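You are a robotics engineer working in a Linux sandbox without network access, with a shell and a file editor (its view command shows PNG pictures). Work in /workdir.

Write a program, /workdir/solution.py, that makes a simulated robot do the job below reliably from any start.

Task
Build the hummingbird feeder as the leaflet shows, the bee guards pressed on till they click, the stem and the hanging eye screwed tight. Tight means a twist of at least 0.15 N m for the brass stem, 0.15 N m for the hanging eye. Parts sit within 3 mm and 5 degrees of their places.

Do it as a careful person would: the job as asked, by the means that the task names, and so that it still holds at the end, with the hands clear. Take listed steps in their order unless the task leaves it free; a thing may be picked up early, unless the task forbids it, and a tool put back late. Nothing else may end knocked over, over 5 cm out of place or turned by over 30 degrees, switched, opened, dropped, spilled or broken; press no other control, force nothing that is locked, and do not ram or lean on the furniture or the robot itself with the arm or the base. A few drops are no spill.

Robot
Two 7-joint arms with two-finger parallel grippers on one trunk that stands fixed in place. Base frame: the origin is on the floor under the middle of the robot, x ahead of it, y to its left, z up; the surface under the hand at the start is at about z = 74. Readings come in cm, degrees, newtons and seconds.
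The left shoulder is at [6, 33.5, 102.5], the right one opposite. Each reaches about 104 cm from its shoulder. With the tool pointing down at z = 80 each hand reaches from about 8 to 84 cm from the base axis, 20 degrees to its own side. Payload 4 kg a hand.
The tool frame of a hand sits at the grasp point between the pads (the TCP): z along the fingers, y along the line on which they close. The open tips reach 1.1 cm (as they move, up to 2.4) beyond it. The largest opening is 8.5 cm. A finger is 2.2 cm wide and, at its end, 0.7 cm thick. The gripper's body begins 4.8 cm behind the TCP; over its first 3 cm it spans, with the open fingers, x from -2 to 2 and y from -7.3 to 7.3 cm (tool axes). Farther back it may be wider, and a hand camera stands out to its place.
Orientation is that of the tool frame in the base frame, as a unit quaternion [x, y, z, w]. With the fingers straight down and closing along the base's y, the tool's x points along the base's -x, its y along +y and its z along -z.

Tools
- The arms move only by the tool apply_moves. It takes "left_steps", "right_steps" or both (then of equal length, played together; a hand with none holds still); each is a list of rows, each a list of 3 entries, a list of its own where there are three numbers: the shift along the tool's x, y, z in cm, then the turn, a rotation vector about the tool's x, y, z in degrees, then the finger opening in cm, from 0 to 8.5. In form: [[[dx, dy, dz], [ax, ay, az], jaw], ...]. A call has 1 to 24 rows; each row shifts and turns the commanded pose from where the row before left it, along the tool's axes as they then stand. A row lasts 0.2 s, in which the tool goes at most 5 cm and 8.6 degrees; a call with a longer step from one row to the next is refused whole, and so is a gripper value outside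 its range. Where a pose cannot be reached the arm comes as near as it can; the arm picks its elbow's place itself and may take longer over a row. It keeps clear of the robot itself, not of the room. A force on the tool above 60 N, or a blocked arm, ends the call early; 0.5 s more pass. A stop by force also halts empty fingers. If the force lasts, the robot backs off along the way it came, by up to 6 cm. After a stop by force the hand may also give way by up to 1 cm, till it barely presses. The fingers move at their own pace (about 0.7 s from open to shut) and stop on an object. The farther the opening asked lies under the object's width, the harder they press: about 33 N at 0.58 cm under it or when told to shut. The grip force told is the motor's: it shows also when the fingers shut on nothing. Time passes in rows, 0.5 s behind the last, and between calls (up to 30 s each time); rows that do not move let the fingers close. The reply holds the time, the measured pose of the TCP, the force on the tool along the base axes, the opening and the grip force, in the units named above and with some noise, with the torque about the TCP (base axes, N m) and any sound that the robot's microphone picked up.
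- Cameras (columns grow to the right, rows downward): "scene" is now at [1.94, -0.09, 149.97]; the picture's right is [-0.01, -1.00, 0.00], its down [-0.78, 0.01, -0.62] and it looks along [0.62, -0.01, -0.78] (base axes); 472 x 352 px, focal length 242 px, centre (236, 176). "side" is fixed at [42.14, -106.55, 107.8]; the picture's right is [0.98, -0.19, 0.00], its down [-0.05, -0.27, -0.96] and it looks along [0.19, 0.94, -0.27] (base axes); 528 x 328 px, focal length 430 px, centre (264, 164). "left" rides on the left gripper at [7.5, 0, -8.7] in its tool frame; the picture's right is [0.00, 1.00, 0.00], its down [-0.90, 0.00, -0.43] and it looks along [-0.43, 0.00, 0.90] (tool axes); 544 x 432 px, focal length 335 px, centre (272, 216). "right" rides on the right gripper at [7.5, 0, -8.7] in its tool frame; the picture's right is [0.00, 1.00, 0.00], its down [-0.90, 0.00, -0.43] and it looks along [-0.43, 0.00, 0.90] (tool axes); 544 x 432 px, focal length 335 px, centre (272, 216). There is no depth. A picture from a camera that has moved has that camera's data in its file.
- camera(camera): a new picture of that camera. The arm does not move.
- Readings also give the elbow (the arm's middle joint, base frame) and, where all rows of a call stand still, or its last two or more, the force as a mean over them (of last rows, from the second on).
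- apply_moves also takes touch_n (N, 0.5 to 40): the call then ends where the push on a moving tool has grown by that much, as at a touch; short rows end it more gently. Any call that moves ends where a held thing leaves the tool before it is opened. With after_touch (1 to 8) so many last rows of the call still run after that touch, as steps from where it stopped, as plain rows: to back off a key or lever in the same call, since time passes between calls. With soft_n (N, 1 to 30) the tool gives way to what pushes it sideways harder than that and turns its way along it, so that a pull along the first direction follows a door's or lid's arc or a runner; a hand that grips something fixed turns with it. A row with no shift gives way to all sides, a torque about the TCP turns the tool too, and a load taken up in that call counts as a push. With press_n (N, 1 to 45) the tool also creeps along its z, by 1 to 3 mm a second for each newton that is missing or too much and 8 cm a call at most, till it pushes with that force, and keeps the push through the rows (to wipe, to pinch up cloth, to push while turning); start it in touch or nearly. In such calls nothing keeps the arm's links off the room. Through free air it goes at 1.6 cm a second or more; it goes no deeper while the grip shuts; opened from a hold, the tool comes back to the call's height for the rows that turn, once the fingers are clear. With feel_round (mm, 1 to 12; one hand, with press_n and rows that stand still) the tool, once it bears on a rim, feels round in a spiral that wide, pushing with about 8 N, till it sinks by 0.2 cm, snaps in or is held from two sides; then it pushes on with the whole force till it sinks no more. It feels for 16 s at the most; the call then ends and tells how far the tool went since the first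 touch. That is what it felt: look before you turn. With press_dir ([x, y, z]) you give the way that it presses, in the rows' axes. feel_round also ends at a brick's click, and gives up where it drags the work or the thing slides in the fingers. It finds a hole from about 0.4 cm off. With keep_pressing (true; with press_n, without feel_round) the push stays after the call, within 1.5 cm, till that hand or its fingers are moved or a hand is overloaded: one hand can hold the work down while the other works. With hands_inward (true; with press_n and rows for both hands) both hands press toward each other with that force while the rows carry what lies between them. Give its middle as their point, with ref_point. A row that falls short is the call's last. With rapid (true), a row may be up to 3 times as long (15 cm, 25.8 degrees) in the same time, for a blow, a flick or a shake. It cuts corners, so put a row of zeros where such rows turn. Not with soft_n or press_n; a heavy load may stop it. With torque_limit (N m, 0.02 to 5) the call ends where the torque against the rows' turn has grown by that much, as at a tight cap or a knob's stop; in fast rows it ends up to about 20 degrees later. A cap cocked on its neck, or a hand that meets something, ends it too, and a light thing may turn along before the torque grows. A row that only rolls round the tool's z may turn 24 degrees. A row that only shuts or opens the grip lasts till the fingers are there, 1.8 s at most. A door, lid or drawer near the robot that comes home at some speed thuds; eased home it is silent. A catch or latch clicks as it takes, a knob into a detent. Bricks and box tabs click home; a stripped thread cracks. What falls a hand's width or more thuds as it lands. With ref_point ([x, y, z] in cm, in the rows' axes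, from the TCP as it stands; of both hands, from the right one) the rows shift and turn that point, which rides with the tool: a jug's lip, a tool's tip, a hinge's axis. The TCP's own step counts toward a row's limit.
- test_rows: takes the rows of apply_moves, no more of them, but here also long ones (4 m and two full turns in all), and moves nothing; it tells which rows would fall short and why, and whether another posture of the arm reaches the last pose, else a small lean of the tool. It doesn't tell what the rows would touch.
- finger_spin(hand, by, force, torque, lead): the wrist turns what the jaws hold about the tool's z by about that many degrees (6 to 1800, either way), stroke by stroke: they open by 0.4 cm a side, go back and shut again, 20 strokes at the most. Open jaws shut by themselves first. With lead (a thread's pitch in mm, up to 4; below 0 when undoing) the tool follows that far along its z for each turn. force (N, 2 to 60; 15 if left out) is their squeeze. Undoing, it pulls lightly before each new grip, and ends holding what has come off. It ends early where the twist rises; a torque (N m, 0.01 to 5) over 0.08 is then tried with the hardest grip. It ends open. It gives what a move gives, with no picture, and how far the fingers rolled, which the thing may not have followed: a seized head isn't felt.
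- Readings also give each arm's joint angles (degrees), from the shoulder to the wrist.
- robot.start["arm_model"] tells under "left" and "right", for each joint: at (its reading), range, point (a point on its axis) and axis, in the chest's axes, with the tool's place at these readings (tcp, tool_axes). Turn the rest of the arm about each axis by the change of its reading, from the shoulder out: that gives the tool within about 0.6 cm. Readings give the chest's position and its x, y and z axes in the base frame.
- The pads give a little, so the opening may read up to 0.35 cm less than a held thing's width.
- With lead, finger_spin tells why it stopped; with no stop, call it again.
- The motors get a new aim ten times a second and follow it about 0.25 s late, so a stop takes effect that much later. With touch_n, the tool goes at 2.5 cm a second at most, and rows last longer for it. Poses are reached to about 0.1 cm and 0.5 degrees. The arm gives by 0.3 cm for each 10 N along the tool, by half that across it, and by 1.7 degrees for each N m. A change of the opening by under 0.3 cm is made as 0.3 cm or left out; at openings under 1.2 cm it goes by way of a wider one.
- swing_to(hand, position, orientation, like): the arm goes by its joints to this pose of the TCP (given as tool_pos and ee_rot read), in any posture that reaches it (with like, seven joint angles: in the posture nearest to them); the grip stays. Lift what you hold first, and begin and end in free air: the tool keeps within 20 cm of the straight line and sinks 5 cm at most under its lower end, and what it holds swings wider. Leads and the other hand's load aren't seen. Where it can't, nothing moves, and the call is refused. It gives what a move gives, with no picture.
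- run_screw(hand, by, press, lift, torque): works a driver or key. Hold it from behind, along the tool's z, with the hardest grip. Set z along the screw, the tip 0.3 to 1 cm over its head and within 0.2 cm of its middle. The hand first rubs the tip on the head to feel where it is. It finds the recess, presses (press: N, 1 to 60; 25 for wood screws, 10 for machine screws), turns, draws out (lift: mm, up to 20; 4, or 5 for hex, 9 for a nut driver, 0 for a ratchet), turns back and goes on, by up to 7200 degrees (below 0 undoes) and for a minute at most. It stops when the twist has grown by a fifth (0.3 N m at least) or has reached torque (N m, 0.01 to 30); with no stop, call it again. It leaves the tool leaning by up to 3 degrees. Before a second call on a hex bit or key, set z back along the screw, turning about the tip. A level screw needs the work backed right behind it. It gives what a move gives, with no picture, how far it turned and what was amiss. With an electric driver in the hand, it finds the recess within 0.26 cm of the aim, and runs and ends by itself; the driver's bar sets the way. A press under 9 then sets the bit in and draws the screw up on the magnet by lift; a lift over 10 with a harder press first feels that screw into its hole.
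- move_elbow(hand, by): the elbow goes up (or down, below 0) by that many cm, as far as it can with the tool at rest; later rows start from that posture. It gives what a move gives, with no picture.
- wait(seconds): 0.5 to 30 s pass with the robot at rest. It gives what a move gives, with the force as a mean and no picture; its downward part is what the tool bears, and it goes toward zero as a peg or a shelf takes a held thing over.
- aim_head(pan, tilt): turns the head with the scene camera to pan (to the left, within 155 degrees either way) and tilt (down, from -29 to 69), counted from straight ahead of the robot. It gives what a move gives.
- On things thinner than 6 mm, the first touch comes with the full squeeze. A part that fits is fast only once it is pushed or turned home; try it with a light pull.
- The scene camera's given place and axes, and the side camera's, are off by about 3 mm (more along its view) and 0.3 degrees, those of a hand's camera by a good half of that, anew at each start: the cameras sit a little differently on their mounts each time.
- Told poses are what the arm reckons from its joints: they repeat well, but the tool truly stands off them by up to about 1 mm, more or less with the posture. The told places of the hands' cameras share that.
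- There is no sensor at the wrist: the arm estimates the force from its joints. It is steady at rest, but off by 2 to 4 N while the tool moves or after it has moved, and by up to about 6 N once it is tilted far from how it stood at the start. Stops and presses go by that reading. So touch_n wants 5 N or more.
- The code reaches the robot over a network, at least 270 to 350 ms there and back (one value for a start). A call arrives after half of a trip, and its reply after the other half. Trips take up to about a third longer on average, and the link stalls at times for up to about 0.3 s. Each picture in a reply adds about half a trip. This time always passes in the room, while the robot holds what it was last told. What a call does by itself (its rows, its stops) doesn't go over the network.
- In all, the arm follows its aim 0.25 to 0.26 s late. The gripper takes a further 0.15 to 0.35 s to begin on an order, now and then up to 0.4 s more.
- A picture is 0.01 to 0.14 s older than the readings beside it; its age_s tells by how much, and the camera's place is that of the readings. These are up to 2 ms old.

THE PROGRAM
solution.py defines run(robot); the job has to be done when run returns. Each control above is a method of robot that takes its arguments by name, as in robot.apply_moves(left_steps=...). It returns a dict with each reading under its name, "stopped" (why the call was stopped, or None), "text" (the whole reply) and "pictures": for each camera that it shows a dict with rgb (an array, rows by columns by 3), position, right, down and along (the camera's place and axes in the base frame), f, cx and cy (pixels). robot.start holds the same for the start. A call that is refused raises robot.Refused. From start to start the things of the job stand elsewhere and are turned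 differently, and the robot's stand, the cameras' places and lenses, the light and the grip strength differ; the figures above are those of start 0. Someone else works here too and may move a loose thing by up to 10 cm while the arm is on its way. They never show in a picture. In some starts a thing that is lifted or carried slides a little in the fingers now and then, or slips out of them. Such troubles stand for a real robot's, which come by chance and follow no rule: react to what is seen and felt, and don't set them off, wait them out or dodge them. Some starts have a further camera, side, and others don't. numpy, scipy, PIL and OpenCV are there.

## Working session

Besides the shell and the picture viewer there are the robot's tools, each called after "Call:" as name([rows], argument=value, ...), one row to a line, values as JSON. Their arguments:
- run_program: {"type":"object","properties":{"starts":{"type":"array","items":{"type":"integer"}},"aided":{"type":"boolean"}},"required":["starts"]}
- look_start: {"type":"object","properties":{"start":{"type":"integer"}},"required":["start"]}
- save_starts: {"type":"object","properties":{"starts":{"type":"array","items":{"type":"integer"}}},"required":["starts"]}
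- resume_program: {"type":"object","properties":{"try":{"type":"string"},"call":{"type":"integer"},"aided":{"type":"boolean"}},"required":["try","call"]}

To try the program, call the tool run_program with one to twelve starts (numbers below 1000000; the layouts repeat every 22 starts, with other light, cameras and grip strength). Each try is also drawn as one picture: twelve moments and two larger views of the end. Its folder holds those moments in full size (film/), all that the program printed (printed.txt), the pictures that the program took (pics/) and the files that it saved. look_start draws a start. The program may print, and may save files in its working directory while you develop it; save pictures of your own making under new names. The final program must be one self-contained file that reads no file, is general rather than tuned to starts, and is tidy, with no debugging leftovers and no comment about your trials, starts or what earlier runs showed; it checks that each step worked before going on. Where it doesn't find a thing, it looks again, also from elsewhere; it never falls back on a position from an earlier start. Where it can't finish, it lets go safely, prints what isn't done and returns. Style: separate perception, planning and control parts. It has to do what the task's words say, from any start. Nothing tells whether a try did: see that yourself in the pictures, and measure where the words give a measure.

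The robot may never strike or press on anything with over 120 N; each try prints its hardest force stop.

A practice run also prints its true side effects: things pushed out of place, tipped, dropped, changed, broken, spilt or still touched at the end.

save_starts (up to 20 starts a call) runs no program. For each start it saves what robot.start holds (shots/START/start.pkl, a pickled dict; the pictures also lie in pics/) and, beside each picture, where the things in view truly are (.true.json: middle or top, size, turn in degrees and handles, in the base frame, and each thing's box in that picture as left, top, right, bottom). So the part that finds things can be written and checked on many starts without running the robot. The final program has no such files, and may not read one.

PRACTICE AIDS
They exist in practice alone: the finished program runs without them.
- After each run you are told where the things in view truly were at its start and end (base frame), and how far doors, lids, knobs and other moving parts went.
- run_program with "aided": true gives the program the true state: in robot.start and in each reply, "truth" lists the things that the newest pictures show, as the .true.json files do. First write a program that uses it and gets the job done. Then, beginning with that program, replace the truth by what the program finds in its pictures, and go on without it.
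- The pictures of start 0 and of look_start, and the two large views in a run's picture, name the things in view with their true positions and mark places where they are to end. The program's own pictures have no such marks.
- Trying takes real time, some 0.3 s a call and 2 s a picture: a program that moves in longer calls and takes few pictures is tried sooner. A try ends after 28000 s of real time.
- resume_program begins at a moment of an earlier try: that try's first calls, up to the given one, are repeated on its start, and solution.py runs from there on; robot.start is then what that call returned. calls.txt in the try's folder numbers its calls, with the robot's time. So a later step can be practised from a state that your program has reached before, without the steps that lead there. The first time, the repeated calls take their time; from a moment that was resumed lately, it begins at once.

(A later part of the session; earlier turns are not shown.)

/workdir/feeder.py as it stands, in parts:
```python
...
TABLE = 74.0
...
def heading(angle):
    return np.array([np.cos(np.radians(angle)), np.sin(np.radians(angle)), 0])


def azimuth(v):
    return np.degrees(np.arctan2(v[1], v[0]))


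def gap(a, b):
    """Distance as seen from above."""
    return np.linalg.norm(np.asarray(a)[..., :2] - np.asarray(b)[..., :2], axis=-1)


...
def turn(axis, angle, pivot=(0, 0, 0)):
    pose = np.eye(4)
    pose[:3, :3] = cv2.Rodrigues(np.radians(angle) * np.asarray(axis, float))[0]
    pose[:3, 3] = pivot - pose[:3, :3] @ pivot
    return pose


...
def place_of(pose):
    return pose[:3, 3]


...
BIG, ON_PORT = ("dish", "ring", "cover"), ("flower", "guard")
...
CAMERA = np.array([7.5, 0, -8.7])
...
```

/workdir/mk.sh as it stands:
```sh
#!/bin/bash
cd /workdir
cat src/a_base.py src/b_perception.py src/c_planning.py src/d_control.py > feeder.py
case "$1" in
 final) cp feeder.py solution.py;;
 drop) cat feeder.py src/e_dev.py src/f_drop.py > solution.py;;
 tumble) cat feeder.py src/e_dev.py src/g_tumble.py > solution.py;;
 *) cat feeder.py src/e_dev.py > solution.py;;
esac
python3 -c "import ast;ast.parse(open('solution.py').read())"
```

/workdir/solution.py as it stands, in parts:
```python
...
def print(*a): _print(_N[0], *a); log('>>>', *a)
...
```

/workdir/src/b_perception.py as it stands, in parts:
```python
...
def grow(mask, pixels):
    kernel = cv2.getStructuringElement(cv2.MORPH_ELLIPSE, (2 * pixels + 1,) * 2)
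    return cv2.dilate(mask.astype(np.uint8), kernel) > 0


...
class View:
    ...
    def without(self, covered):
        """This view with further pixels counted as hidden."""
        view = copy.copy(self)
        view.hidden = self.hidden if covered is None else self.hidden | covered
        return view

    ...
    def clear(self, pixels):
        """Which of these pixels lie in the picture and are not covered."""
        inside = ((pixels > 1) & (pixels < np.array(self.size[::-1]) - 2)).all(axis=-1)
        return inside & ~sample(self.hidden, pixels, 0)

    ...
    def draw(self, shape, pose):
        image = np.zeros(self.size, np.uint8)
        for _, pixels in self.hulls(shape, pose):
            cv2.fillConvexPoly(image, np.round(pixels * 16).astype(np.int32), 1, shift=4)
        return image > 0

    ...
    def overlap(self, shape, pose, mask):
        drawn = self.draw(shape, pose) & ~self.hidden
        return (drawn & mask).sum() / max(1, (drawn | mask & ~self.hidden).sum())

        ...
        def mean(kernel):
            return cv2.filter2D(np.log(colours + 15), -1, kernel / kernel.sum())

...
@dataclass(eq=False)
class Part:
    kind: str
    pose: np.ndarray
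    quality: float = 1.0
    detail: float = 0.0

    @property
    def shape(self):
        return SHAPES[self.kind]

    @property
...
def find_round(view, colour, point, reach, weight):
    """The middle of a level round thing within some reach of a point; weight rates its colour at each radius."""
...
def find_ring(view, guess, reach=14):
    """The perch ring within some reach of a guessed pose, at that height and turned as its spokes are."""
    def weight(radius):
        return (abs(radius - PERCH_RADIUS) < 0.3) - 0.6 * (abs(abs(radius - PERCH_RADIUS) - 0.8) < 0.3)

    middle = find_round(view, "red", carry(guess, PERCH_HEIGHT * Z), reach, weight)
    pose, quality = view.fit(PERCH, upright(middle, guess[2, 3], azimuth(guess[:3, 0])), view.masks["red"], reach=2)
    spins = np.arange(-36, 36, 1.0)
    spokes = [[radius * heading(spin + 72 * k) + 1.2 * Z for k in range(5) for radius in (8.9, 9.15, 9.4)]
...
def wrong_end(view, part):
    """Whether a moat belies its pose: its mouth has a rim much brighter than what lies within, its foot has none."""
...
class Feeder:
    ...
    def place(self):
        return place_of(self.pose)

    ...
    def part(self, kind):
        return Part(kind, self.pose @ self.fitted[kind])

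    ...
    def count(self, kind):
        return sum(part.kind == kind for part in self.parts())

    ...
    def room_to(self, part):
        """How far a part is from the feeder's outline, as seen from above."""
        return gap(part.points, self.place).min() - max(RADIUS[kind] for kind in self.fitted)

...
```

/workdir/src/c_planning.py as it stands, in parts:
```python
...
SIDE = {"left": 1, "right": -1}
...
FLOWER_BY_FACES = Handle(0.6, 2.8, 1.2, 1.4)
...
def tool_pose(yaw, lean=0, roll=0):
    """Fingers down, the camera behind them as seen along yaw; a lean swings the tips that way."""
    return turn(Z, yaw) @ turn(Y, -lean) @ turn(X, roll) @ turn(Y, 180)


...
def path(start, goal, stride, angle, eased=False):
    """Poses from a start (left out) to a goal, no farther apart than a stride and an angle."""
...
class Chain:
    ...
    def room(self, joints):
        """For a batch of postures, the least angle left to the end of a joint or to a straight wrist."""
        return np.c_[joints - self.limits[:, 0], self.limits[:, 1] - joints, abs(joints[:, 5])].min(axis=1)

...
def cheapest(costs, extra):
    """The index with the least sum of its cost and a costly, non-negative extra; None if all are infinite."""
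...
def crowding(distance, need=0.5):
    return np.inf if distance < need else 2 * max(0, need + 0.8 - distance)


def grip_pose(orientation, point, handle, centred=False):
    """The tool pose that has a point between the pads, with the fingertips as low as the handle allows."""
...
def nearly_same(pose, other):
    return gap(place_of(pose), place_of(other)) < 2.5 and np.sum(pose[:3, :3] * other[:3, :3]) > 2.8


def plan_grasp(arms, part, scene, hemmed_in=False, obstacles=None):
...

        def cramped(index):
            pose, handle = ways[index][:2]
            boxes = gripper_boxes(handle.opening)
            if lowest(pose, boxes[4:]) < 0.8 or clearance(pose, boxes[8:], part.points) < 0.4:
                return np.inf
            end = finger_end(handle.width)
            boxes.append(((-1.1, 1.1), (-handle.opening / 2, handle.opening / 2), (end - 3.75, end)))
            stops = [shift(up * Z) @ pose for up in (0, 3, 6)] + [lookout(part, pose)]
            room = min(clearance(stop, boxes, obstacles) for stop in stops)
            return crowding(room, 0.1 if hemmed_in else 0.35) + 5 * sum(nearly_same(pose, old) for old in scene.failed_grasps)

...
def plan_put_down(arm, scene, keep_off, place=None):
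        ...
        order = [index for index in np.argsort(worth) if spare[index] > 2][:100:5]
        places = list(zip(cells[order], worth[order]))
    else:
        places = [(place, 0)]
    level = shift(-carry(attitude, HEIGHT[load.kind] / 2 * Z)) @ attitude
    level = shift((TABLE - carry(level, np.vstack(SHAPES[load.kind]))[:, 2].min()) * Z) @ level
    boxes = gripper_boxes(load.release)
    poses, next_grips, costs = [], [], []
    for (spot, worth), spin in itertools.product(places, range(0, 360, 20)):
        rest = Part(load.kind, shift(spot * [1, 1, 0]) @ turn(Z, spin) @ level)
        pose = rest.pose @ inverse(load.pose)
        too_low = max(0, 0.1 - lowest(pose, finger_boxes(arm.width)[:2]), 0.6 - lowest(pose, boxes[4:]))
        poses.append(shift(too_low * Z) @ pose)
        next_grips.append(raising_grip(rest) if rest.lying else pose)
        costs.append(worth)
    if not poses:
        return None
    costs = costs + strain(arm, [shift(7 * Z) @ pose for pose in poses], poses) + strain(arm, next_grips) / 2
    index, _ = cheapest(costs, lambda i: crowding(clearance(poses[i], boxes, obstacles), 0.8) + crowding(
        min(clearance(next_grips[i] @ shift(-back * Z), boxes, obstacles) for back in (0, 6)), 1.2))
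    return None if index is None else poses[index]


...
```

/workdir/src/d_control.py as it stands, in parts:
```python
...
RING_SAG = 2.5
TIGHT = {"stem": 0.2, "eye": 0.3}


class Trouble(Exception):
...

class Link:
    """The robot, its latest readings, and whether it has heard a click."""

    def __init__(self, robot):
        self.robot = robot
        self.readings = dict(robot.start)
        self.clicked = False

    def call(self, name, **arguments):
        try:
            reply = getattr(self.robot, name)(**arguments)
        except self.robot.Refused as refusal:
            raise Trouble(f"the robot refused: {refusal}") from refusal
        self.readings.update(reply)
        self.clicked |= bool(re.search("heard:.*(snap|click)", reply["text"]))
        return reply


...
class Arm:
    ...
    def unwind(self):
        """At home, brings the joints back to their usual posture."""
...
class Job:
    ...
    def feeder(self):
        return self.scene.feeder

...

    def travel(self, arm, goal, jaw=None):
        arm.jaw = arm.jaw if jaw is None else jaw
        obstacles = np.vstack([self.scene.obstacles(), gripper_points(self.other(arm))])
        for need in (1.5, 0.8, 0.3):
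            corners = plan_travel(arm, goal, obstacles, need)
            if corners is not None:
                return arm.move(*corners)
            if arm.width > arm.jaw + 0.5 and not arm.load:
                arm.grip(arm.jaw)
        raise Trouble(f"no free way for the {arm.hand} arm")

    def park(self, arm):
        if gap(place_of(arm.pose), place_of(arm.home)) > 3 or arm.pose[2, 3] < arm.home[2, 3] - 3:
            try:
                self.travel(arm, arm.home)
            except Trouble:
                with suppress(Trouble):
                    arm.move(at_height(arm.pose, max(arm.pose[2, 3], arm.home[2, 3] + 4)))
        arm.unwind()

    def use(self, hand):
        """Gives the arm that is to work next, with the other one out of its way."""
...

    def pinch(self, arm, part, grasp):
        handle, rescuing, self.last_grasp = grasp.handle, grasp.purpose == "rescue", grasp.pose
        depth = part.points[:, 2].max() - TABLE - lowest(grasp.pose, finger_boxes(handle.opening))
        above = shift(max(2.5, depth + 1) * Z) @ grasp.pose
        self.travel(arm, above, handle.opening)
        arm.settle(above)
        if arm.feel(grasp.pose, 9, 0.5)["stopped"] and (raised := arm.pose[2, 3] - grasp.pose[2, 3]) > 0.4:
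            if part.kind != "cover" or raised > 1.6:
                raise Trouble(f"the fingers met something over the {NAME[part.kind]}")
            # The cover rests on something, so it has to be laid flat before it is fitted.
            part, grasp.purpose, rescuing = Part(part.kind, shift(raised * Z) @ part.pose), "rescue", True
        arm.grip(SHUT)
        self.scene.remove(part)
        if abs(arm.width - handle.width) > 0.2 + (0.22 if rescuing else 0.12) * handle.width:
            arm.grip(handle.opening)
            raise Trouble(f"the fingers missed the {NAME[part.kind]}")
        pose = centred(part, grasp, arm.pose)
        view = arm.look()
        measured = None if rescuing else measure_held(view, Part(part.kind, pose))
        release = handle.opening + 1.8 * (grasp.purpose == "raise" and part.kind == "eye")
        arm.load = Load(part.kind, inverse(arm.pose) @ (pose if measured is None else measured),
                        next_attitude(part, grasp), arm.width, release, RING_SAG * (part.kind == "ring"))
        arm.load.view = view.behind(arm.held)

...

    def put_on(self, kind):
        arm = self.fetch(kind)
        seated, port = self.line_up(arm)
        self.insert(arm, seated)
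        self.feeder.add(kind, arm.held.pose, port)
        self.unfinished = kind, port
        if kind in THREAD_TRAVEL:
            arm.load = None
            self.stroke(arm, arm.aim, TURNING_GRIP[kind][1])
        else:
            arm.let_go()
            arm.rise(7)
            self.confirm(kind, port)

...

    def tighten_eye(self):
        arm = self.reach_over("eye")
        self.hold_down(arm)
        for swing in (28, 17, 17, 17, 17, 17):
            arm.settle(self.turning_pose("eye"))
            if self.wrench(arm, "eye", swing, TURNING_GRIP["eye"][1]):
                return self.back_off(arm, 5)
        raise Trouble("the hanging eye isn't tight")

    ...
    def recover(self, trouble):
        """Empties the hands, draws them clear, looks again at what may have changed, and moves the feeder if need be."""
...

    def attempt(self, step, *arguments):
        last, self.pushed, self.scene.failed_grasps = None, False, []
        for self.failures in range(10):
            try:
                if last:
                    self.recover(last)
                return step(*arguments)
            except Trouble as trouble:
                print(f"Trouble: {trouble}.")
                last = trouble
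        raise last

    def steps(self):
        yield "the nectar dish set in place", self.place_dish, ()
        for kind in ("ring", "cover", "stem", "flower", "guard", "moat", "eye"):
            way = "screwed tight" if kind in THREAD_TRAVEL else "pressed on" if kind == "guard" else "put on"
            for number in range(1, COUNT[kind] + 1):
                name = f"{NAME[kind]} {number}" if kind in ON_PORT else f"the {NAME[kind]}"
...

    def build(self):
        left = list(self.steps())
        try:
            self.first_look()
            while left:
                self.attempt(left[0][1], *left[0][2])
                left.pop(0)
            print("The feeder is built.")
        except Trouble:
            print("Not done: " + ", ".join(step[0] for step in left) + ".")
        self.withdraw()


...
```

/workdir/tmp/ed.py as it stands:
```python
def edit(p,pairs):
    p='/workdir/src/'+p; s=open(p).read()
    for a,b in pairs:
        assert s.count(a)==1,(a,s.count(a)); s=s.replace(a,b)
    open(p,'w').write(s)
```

Call:
resume_program(try="034_start60", call=410, aided=true)

```text
start 60: the program ran to its end; ended at 1916 s after 356 calls; force stops 0; side effects: none; picture: runs/038_start60/film.png
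truly, at the start (base frame, cm): nectar dish middle [62.9, 11.0, 77.2], turned 177.0 degrees; perch ring middle [66.8, 50.9, 74.8], turned 9.0 degrees; feeder cover middle [68.6, -8.6, 75.4], turned -101.0 degrees; flower middle [46.7, 13.5, 74.6], turned -78.0 degrees; flower middle [42.6, -10.0, 74.6], turned 116.0 degrees; flower middle [59.1, -32.3, 74.6], turned -73.0 degrees; flower middle [66.0, -30.8, 74.6], turned 110.0 degrees; flower middle [75.6, -27.0, 74.6], turned 0.0 degrees; ant moat middle [36.7, 49.2, 75.4], turned 166.0 degrees; bee guard middle [75.3, -36.9, 74.8], turned 131.0 degrees; bee guard middle [64.8, -35.4, 74.8], turned 131.0 degrees; bee guard middle [67.6, -20.4, 74.8], turned -72.0 degrees; bee guard middle [88.4, -17.5, 74.8], turned 60.0 degrees; bee guard middle [54.5, -32.1, 74.8], turned -53.0 degrees; brass stem middle [47.2, 27.1, 75.0], turned -101.0 degrees; hanging eye middle [48.9, 38.7, 74.8], turned 26.0 degrees
truly, at the end (base frame, cm): nectar dish middle [54.1, -1.9, 77.2], turned 163.0 degrees; perch ring middle [54.0, -2.0, 76.3], turned -37.0 degrees; feeder cover middle [54.1, -1.9, 78.3], turned -62.0 degrees; flower middle [55.0, -6.9, 78.4], turned 136.0 degrees; flower middle [56.3, 2.7, 78.4], turned -22.0 degrees; flower middle [59.1, -2.6, 78.4], turned 114.0 degrees; flower middle [49.6, -4.3, 78.4], turned 13.0 degrees; flower middle [50.4, 1.6, 78.4], turned -54.0 degrees; ant moat middle [54.1, -1.9, 86.4], turned -63.0 degrees; bee guard middle [59.1, -2.6, 79.8], turned 11.0 degrees; bee guard middle [49.6, -4.3, 79.8], turned -43.0 degrees; bee guard middle [50.4, 1.7, 79.8], turned 130.0 degrees; bee guard middle [55.0, -6.9, 79.8], turned -35.0 degrees; bee guard middle [56.3, 2.7, 79.8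], turned 130.0 degrees; brass stem middle [54.1, -1.9, 84.1], turned -164.0 degrees; hanging eye middle [54.1, -1.9, 90.4], turned -72.0 degrees
24 Trouble: a flower had to come off again.
48 Trouble: a flower had to come off again.
337 The hanging eye took a twist of 0.02 N m.
343 The hanging eye took a twist of 0.24 N m.
348 The hanging eye took a twist of 0.56 N m.
351 built
356 calls, 1916 s robot, 1182 s real
```

Call:
resume_program(try="034_start68", call=356, aided=true)

```text
start 68: the program ran to its end; ended at 1690 s after 306 calls; force stops 0; side effects: none; picture: runs/039_start68/film.png
truly, at the start (base frame, cm): nectar dish middle [62.1, -1.2, 77.2], turned -87.0 degrees; perch ring middle [65.0, 25.0, 74.8], turned -90.0 degrees; feeder cover middle [61.1, -24.1, 75.4], turned -166.0 degrees; flower middle [47.6, 0.8, 74.6], turned 64.0 degrees; flower middle [60.5, -41.4, 74.6], turned 158.0 degrees; flower middle [44.4, -32.0, 74.6], turned -174.0 degrees; flower middle [45.4, -22.0, 74.6], turned -61.0 degrees; flower middle [41.8, -7.0, 74.6], turned -79.0 degrees; ant moat middle [46.3, 19.4, 75.4], turned 127.0 degrees; bee guard middle [37.8, -25.8, 74.8], turned 114.0 degrees; bee guard middle [82.6, -39.7, 74.8], turned 16.0 degrees; bee guard middle [82.6, -30.3, 74.8], turned -149.0 degrees; bee guard middle [42.3, -38.8, 74.8], turned 130.0 degrees; bee guard middle [80.1, -9.6, 74.8], turned -102.0 degrees; brass stem middle [55.1, 10.7, 75.0], turned -124.0 degrees; hanging eye middle [60.9, 41.0, 74.8], turned 64.0 degrees
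truly, at the end (base frame, cm): nectar dish middle [50.7, -2.7, 77.2], turned 141.0 degrees; perch ring middle [50.7, -2.9, 76.3], turned 119.0 degrees; feeder cover middle [50.7, -2.7, 78.3], turned 81.0 degrees; flower middle [51.4, -7.8, 78.4], turned -77.0 degrees; flower middle [47.0, 0.8, 78.4], turned 8.0 degrees; flower middle [52.9, 1.8, 78.4], turned -21.0 degrees; flower middle [46.1, -5.1, 78.4], turned 133.0 degrees; flower middle [55.6, -3.5, 78.4], turned 94.0 degrees; ant moat middle [50.7, -2.7, 86.4], turned -36.0 degrees; bee guard middle [47.0, 0.9, 79.8], turned -72.0 degrees; bee guard middle [55.7, -3.5, 79.8], turned -145.0 degrees; bee guard middle [51.5, -7.7, 79.8], turned 17.0 degrees; bee guard middle [53.0, 1.8, 79.8], turned 49.0 degrees; bee guard middle [46.1, -5.0, 79.8], turned -167.0 degrees; brass stem middle [50.7, -2.7, 84.1], turned 159.0 degrees; hanging eye middle [50.7, -2.7, 90.4], turned 125.0 degrees
20 Trouble: the fingers met something over the flower.
44 Trouble: a flower had to come off again.
293 The hanging eye took a twist of 0.26 N m.
298 The hanging eye took a twist of 0.62 N m.
301 built
306 calls, 1690 s robot, 992 s real
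```

```bash
cd /workdir && cp -r src tmp/src_ctx10a && ./mk.sh final && awk 'length>120{print FILENAME": "FNR": "length}' src/[abcd]_*.py; python3 - <<'EOF'
import ast,re,collections
src=open('/workdir/solution.py').read(); tree=ast.parse(src)
names=collections.Counter()
defs=[]
for n in ast.walk(tree):
    if isinstance(n,ast.Name) and isinstance(n.ctx,ast.Load): names[n.id]+=1
    if isinstance(n,ast.Attribute) and isinstance(n.ctx,ast.Load): names[n.attr]+=1
    if isinstance(n,(ast.FunctionDef,ast.ClassDef)): defs.append(n.name)
    if isinstance(n,ast.Name) and isinstance(n.ctx,ast.Store): defs.append(n.id)
    if isinstance(n,ast.Attribute) and isinstance(n.ctx,ast.Store): defs.append(n.attr)
    if isinstance(n,ast.arg): defs.append(n.arg)
    if isinstance(n,(ast.Import,ast.ImportFrom)): defs+= [a.asname or a.name for a in n.names]
print('unused',sorted({d for d in defs if not names[d] and not d.startswith('_')}))
# defaults never overridden / unused params
for f in ast.walk(tree):
    if isinstance(f,ast.FunctionDef):
        used={n.id for n in ast.walk(f) if isinstance(n,ast.Name)}
        for a in f.args.args:
            if a.arg not in used and a.arg!='self': print('unused arg',f.name,a.arg)
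print([f.name for f in ast.walk(tree) if isinstance(f,(ast.FunctionDef,ast.ClassDef)) and not ast.get_docstring(f) and f.end_lineno-f.lineno>7])
EOF
grep -n "find_parts(\|covered" solution.py; wc solution.py
```

```text
src/b_perception.py: 329: 121
src/b_perception.py: 712: 125
src/b_perception.py: 795: 122
src/c_planning.py: 246: 121
src/c_planning.py: 295: 128
src/c_planning.py: 329: 126
src/c_planning.py: 398: 122
src/c_planning.py: 488: 126
src/d_control.py: 370: 122
src/d_control.py: 692: 121
unused ['run']
['Part', '__init__', '__init__', '__init__', 'travel', 'pinch', 'put_on', 'attempt', 'build', 'cramped']
274:    def without(self, covered):
277:        view.hidden = self.hidden if covered is None else self.hidden | covered
308:        """Which of these pixels lie in the picture and are not covered."""
328:        """Points of a shape, in its own frame, that make up the uncovered part of its silhouette here."""
647:def find_parts(view, covered=None):
649:    view = view.without(covered)
900:        seen = [part for part in find_parts(view)
944:            covered = view.draw([piece], np.eye(4))
945:            tops[covered] = piece[:, 2].max()
946:            alike[covered] = own in (colour, "gold") or own == "pale" and colour != "red"
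  2293  13345 111031 solution.py
```

```bash
cd /workdir && for f in b_perception c_planning d_control; do awk -v f=$f 'length>120{print f":"FNR": "$0}' src/$f.py; done; grep -n "without(" src/*.py | cut -c1-170; grep -n "find_parts(" tmp/*.py | head
```

```text
b_perception:329:     middle = find_round(view, "pale", place + 2.4 * Z, 14, lambda radius: (radius < 7.5) - 2 * (abs(radius - 9.5) < 0.8))
b_perception:712:             same = [old for old in self.loose if gap(old.middle, part.middle) < (6 if old.kind == part.kind in BIG else 1.5)]
b_perception:795:         return np.mean([view.overlap(shape, pose, mask) - wrong_end(view, Part(kind, pose)) / 2 for view, mask in sights])
c_planning:246:         ways += [(grip_pose(tool_pose(azimuth(level.pose[:3, 2]) + side, lean), level.middle + 0.6 * Z, FLOWER_BY_FACES),
c_planning:295:         eye = np.array([*place[:2], TABLE + height - CAMERA[2]]) - np.tan(np.radians(15 + lean)) * (height + 8) * heading(angle)
c_planning:329:             return crowding(room, 0.1 if hemmed_in else 0.35) + 5 * sum(nearly_same(pose, old) for old in scene.failed_grasps)
c_planning:398:         worth = (gap(cells, place_of(arm.pose)) / 12 + gap(cells, keep_off) / 15 + np.maximum(abs(ranges - 52) - 8, 0) / 2
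c_planning:488:     costs = abs(ways) @ [1, 0.7, 1.2, 0.3 if arm.load else 0.8, 15] + np.where(margin < 2, np.inf, np.maximum(12 - margin, 0))
d_control:370:         beside = self.feeder and self.feeder.count("ring") and self.feeder.room_to(part) < 3 and part.bottom < TABLE + 1.5
d_control:692:         """Empties the hands, draws them clear, looks again at what may have changed, and moves the feeder if need be."""
src/b_perception.py:82:    def without(self, covered):
src/b_perception.py:90:        return self.without(grow(self.draw(part.shape, part.pose), 4))
src/b_perception.py:328:    view = view.without(grow(view.masks["red"], 2))
src/b_perception.py:457:    view = view.without(covered)
src/b_perception.py:645:        view = view.without(grow(view.draw(tall, np.eye(4)), 2) if tall else None)
src/b_perception.py:706:            view = view.without(self.feeder.silhouette(view))
src/b_perception.py:783:    views = [view.without(scene.beyond_table(view)) for view in views]
src/b_perception.py:791:    sights = [(view.without(grow(alike | (tops > centre[2] + 0.3), 2)), mask & grow(view.draw([lump], np.eye(4)), 4))
tmp/e8.py:39:('''        for dish in (part for part in find_parts(view) if part.kind == "dish"):
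tmp/t_det.py:15:    P=find_parts(v); used=set(); bad=False
tmp/t_det2.py:16:    k=s['tag'].split()[0]; v=v0(s); P=[p for p in find_parts(v) if p.kind==k]
tmp/t_f.py:10:        v=d['view']; ps=[p for p in find_parts(v) if p.kind==d['kind'] and gap(p.middle,d['c'])<1]
tmp/t_fall.py:13:    P=find_parts(v)
tmp/t_g.py:19:        print(i,s['tag'][-20:],t['centre'],t['yaw'],t['tilt']); F.find_parts(v); ims.append(crop(v,P))
tmp/t_g2.py:14:    log.clear(); ps=[p for p in find_parts(v) if p.kind=='guard' and gap(p.middle,d['c'])<1.2]
tmp/t_g3.py:6:    ps=[p for p in find_parts(v) if p.kind=='guard' and gap(p.middle,d['c'])<1.2]
tmp/t_inv.py:19:            F.find_parts(v)
tmp/t_one.py:10:for p in F.find_parts(v): print(p.kind,p.middle,tilt_of(p.pose),p.quality)
```

```bash
cd /workdir && grep -h REFUSED runs/0[23]*/log.txt | cut -c1-200 | head -5; grep -l Traceback runs/0[23]*/log.txt; python3 - <<'EOF'
import sys; sys.path[:0]=['tmp']
from ed import edit
edit('b_perception.py',[
('''    view = view.without(grow(view.masks["red"], 2))
    middle = find_round(view, "pale", place + 2.4 * Z, 14, lambda radius: (radius < 7.5) - 2 * (abs(radius - 9.5) < 0.8))
''','''    def weight(radius):
        return (radius < 7.5) - 2 * (abs(radius - 9.5) < 0.8)

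    view = view.without(grow(view.masks["red"], 2))
    middle = find_round(view, "pale", place + 2.4 * Z, 14, weight)
'''),
('''            same = [old for old in self.loose if gap(old.middle, part.middle) < (6 if old.kind == part.kind in BIG else 1.5)]
''','''            same = [old for old in self.loose
                    if gap(old.middle, part.middle) < (6 if old.kind == part.kind and old.kind in BIG else 1.5)]
'''),
('''        return np.mean([view.overlap(shape, pose, mask) - wrong_end(view, Part(kind, pose)) / 2 for view, mask in sights])
''','''        return np.mean([view.overlap(shape, pose, mask) - wrong_end(view, Part(kind, pose)) / 2
                        for view, mask in sights])
'''),
('''def find_parts(view, covered=None):
    """The loose parts that lie on the table in this view."""
    view = view.without(covered)
''','''def find_parts(view):
    """The loose parts that lie on the table in this view."""
'''),
('''self.hidden if covered is None else self.hidden | covered''','''self.hidden | covered'''),
('''        view = view.without(grow(view.draw(tall, np.eye(4)), 2) if tall else None)
''','''        view = view.without(grow(view.draw(tall, np.eye(4)), 2)) if tall else view
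'''),
('''class Part:
    kind: str''','''class Part:
    """A part at a pose, with how well its shape fitted the picture and how finely that showed it."""
    kind: str'''),
])
edit('c_planning.py',[
('''        ways += [(grip_pose(tool_pose(azimuth(level.pose[:3, 2]) + side, lean), level.middle + 0.6 * Z, FLOWER_BY_FACES),
                  FLOWER_BY_FACES, 4 + abs(lean) / 10) for side in (90, -90) for lean in (0, 20, -20)]
''','''        for side, lean in itertools.product((90, -90), (0, 20, -20)):
            orientation = tool_pose(azimuth(level.pose[:3, 2]) + side, lean)
            pose = grip_pose(orientation, level.middle + 0.6 * Z, FLOWER_BY_FACES)
            ways.append((pose, FLOWER_BY_FACES, 4 + abs(lean) / 10))
'''),
('''        eye = np.array([*place[:2], TABLE + height - CAMERA[2]]) - np.tan(np.radians(15 + lean)) * (height + 8) * heading(angle)
''','''        back = np.tan(np.radians(15 + lean)) * (height + 8) * heading(angle)
        eye = np.array([*place[:2], TABLE + height - CAMERA[2]]) - back
'''),
('''            return crowding(room, 0.1 if hemmed_in else 0.35) + 5 * sum(nearly_same(pose, old) for old in scene.failed_grasps)
''','''            failures = sum(nearly_same(pose, old) for old in scene.failed_grasps)
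            return crowding(room, 0.1 if hemmed_in else 0.35) + 5 * failures
'''),
('''        worth = (gap(cells, place_of(arm.pose)) / 12 + gap(cells, keep_off) / 15 + np.maximum(abs(ranges - 52) - 8, 0) / 2
                 + np.maximum(7 - spare, 0) / 1.5 + np.maximum(8 - SIDE[arm.hand] * cells[:, 1], 0) / 5)
        order = [index for index in np.argsort(worth) if spare[index] > 2][:100:5]
        places = list(zip(cells[order], worth[order]))
''','''        bother = (gap(cells, place_of(arm.pose)) / 12 + gap(cells, keep_off) / 15 + np.maximum(7 - spare, 0) / 1.5
                  + np.maximum(abs(ranges - 52) - 8, 0) / 2 + np.maximum(8 - SIDE[arm.hand] * cells[:, 1], 0) / 5)
        order = [index for index in np.argsort(bother) if spare[index] > 2][:100:5]
        places = list(zip(cells[order], bother[order]))
'''),
('''    for (spot, worth), spin in''','''    for (spot, cost), spin in'''),
('''        costs.append(worth)''','''        costs.append(cost)'''),
('''    costs = abs(ways) @ [1, 0.7, 1.2, 0.3 if arm.load else 0.8, 15] + np.where(margin < 2, np.inf, np.maximum(12 - margin, 0))
    index, _ = cheapest(costs + 2 * np.maximum(15 - arm.chain.room(ends), 0), lambda i: 0 if all(
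''','''    costs = abs(ways) @ [1, 0.7, 1.2, 0.3 if arm.load else 0.8, 15] + 2 * np.maximum(15 - arm.chain.room(ends), 0)
    index, _ = cheapest(costs + np.where(margin < 2, np.inf, np.maximum(12 - margin, 0)), lambda i: 0 if all(
'''),
('''        def cramped(index):
''','''        def cramped(index):
            """The cost of the things about a grasp, and of earlier failures with it."""
'''),
])
edit('d_control.py',[
('''        beside = self.feeder and self.feeder.count("ring") and self.feeder.room_to(part) < 3 and part.bottom < TABLE + 1.5
''','''        ringed = self.feeder and self.feeder.count("ring")
        beside = ringed and self.feeder.room_to(part) < 3 and part.bottom < TABLE + 1.5
'''),
('''"""Empties the hands, draws them clear, looks again at what may have changed, and moves the feeder if need be."""''',
 '''"""Empties the hands, draws them clear, looks at what may have changed, and moves the feeder if need be."""'''),
('''class Link:
''','''MISHAPS = (Trouble, ValueError, IndexError, cv2.error)  # a poor picture can make a fit break down


class Link:
'''),
('''    def travel(self, arm, goal, jaw=None):
''','''    def travel(self, arm, goal, jaw=None):
        """Takes a tool to a goal past everything known, with as much room as is to be had."""
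'''),
('''    def park(self, arm):
''','''    def park(self, arm):
        """Takes an arm home, out of the other one's way."""
'''),
('''        arm.unwind()

''','''        with suppress(Trouble):
            arm.unwind()

'''),
('''    def pinch(self, arm, part, grasp):
''','''    def pinch(self, arm, part, grasp):
        """Lowers the open fingers round a part, shuts them, and checks by width and by sight what they hold."""
'''),
('''    def put_on(self, kind):
''','''    def put_on(self, kind):
        """Fetches a part and sets it on its seat; a threaded one is given its first half turn."""
'''),
('''    def tighten_eye(self):
''','''    def tighten_eye(self):
        """Turns the eye on by short swings, with the feeder held, till it bears enough twist."""
'''),
('''    def attempt(self, step, *arguments):
        last, self.pushed, self.scene.failed_grasps = None, False, []
        for self.failures in range(10):
            try:
                if last:
                    self.recover(last)
                return step(*arguments)
            except Trouble as trouble:
                print(f"Trouble: {trouble}.")
                last = trouble
        raise last

    def steps(self):
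''','''    def attempt(self, step, *arguments):
        """Does a step, with a recovery after each failure, till it has worked or has failed too often."""
        last, self.failures, self.pushed, self.scene.failed_grasps = None, 0, False, []
        while self.failures < MOST_FAILURES:
            try:
                if last:
                    self.recover(last)
                return step(*arguments)
            except MISHAPS as trouble:
                print(f"Trouble: {trouble}.")
                last = trouble
                self.failures += 1
        raise last

    def steps(self):
        """The leaflet's steps in their order: what each achieves, its method and that method's arguments."""
'''),
('''    def build(self):
''','''    def build(self):
        """Does all steps, or as many as can be done, and ends with both hands empty and clear."""
'''),
('''        except Trouble:
            print("Not done''','''        except MISHAPS:
            print("Not done'''),
('''TIGHT = {"stem": 0.2, "eye": 0.3}
''','''TIGHT = {"stem": 0.2, "eye": 0.3}
MOST_FAILURES = 12
'''),
])
EOF
./mk.sh; awk 'length>120{print FILENAME": "FNR": "length}' src/[abcd]_*.py; timeout 500 python3 tmp/mock.py 3 18 | cut -c1-200
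```

```text
129 tighten apply_moves REFUSED the robot refused: row 2 steps farther than a row can; nothing moved
runs/022_start0/log.txt
runs/030_start53/log.txt
3 343 2717 24s [46. -3.] swing left; cover:fit15; stem:raise40; hold -101/-90; flower:fit8; guard:fit8; moat:fit15; eye:raise45; hold -95/-84; The feeder is built.; swing left
18 362 2754 24s [54.  6.] swing left; stem:bring15; stem:raise40; hold -101/-90; flower:fit15; eye:raise45; hold -96/-96; The feeder is built.
```

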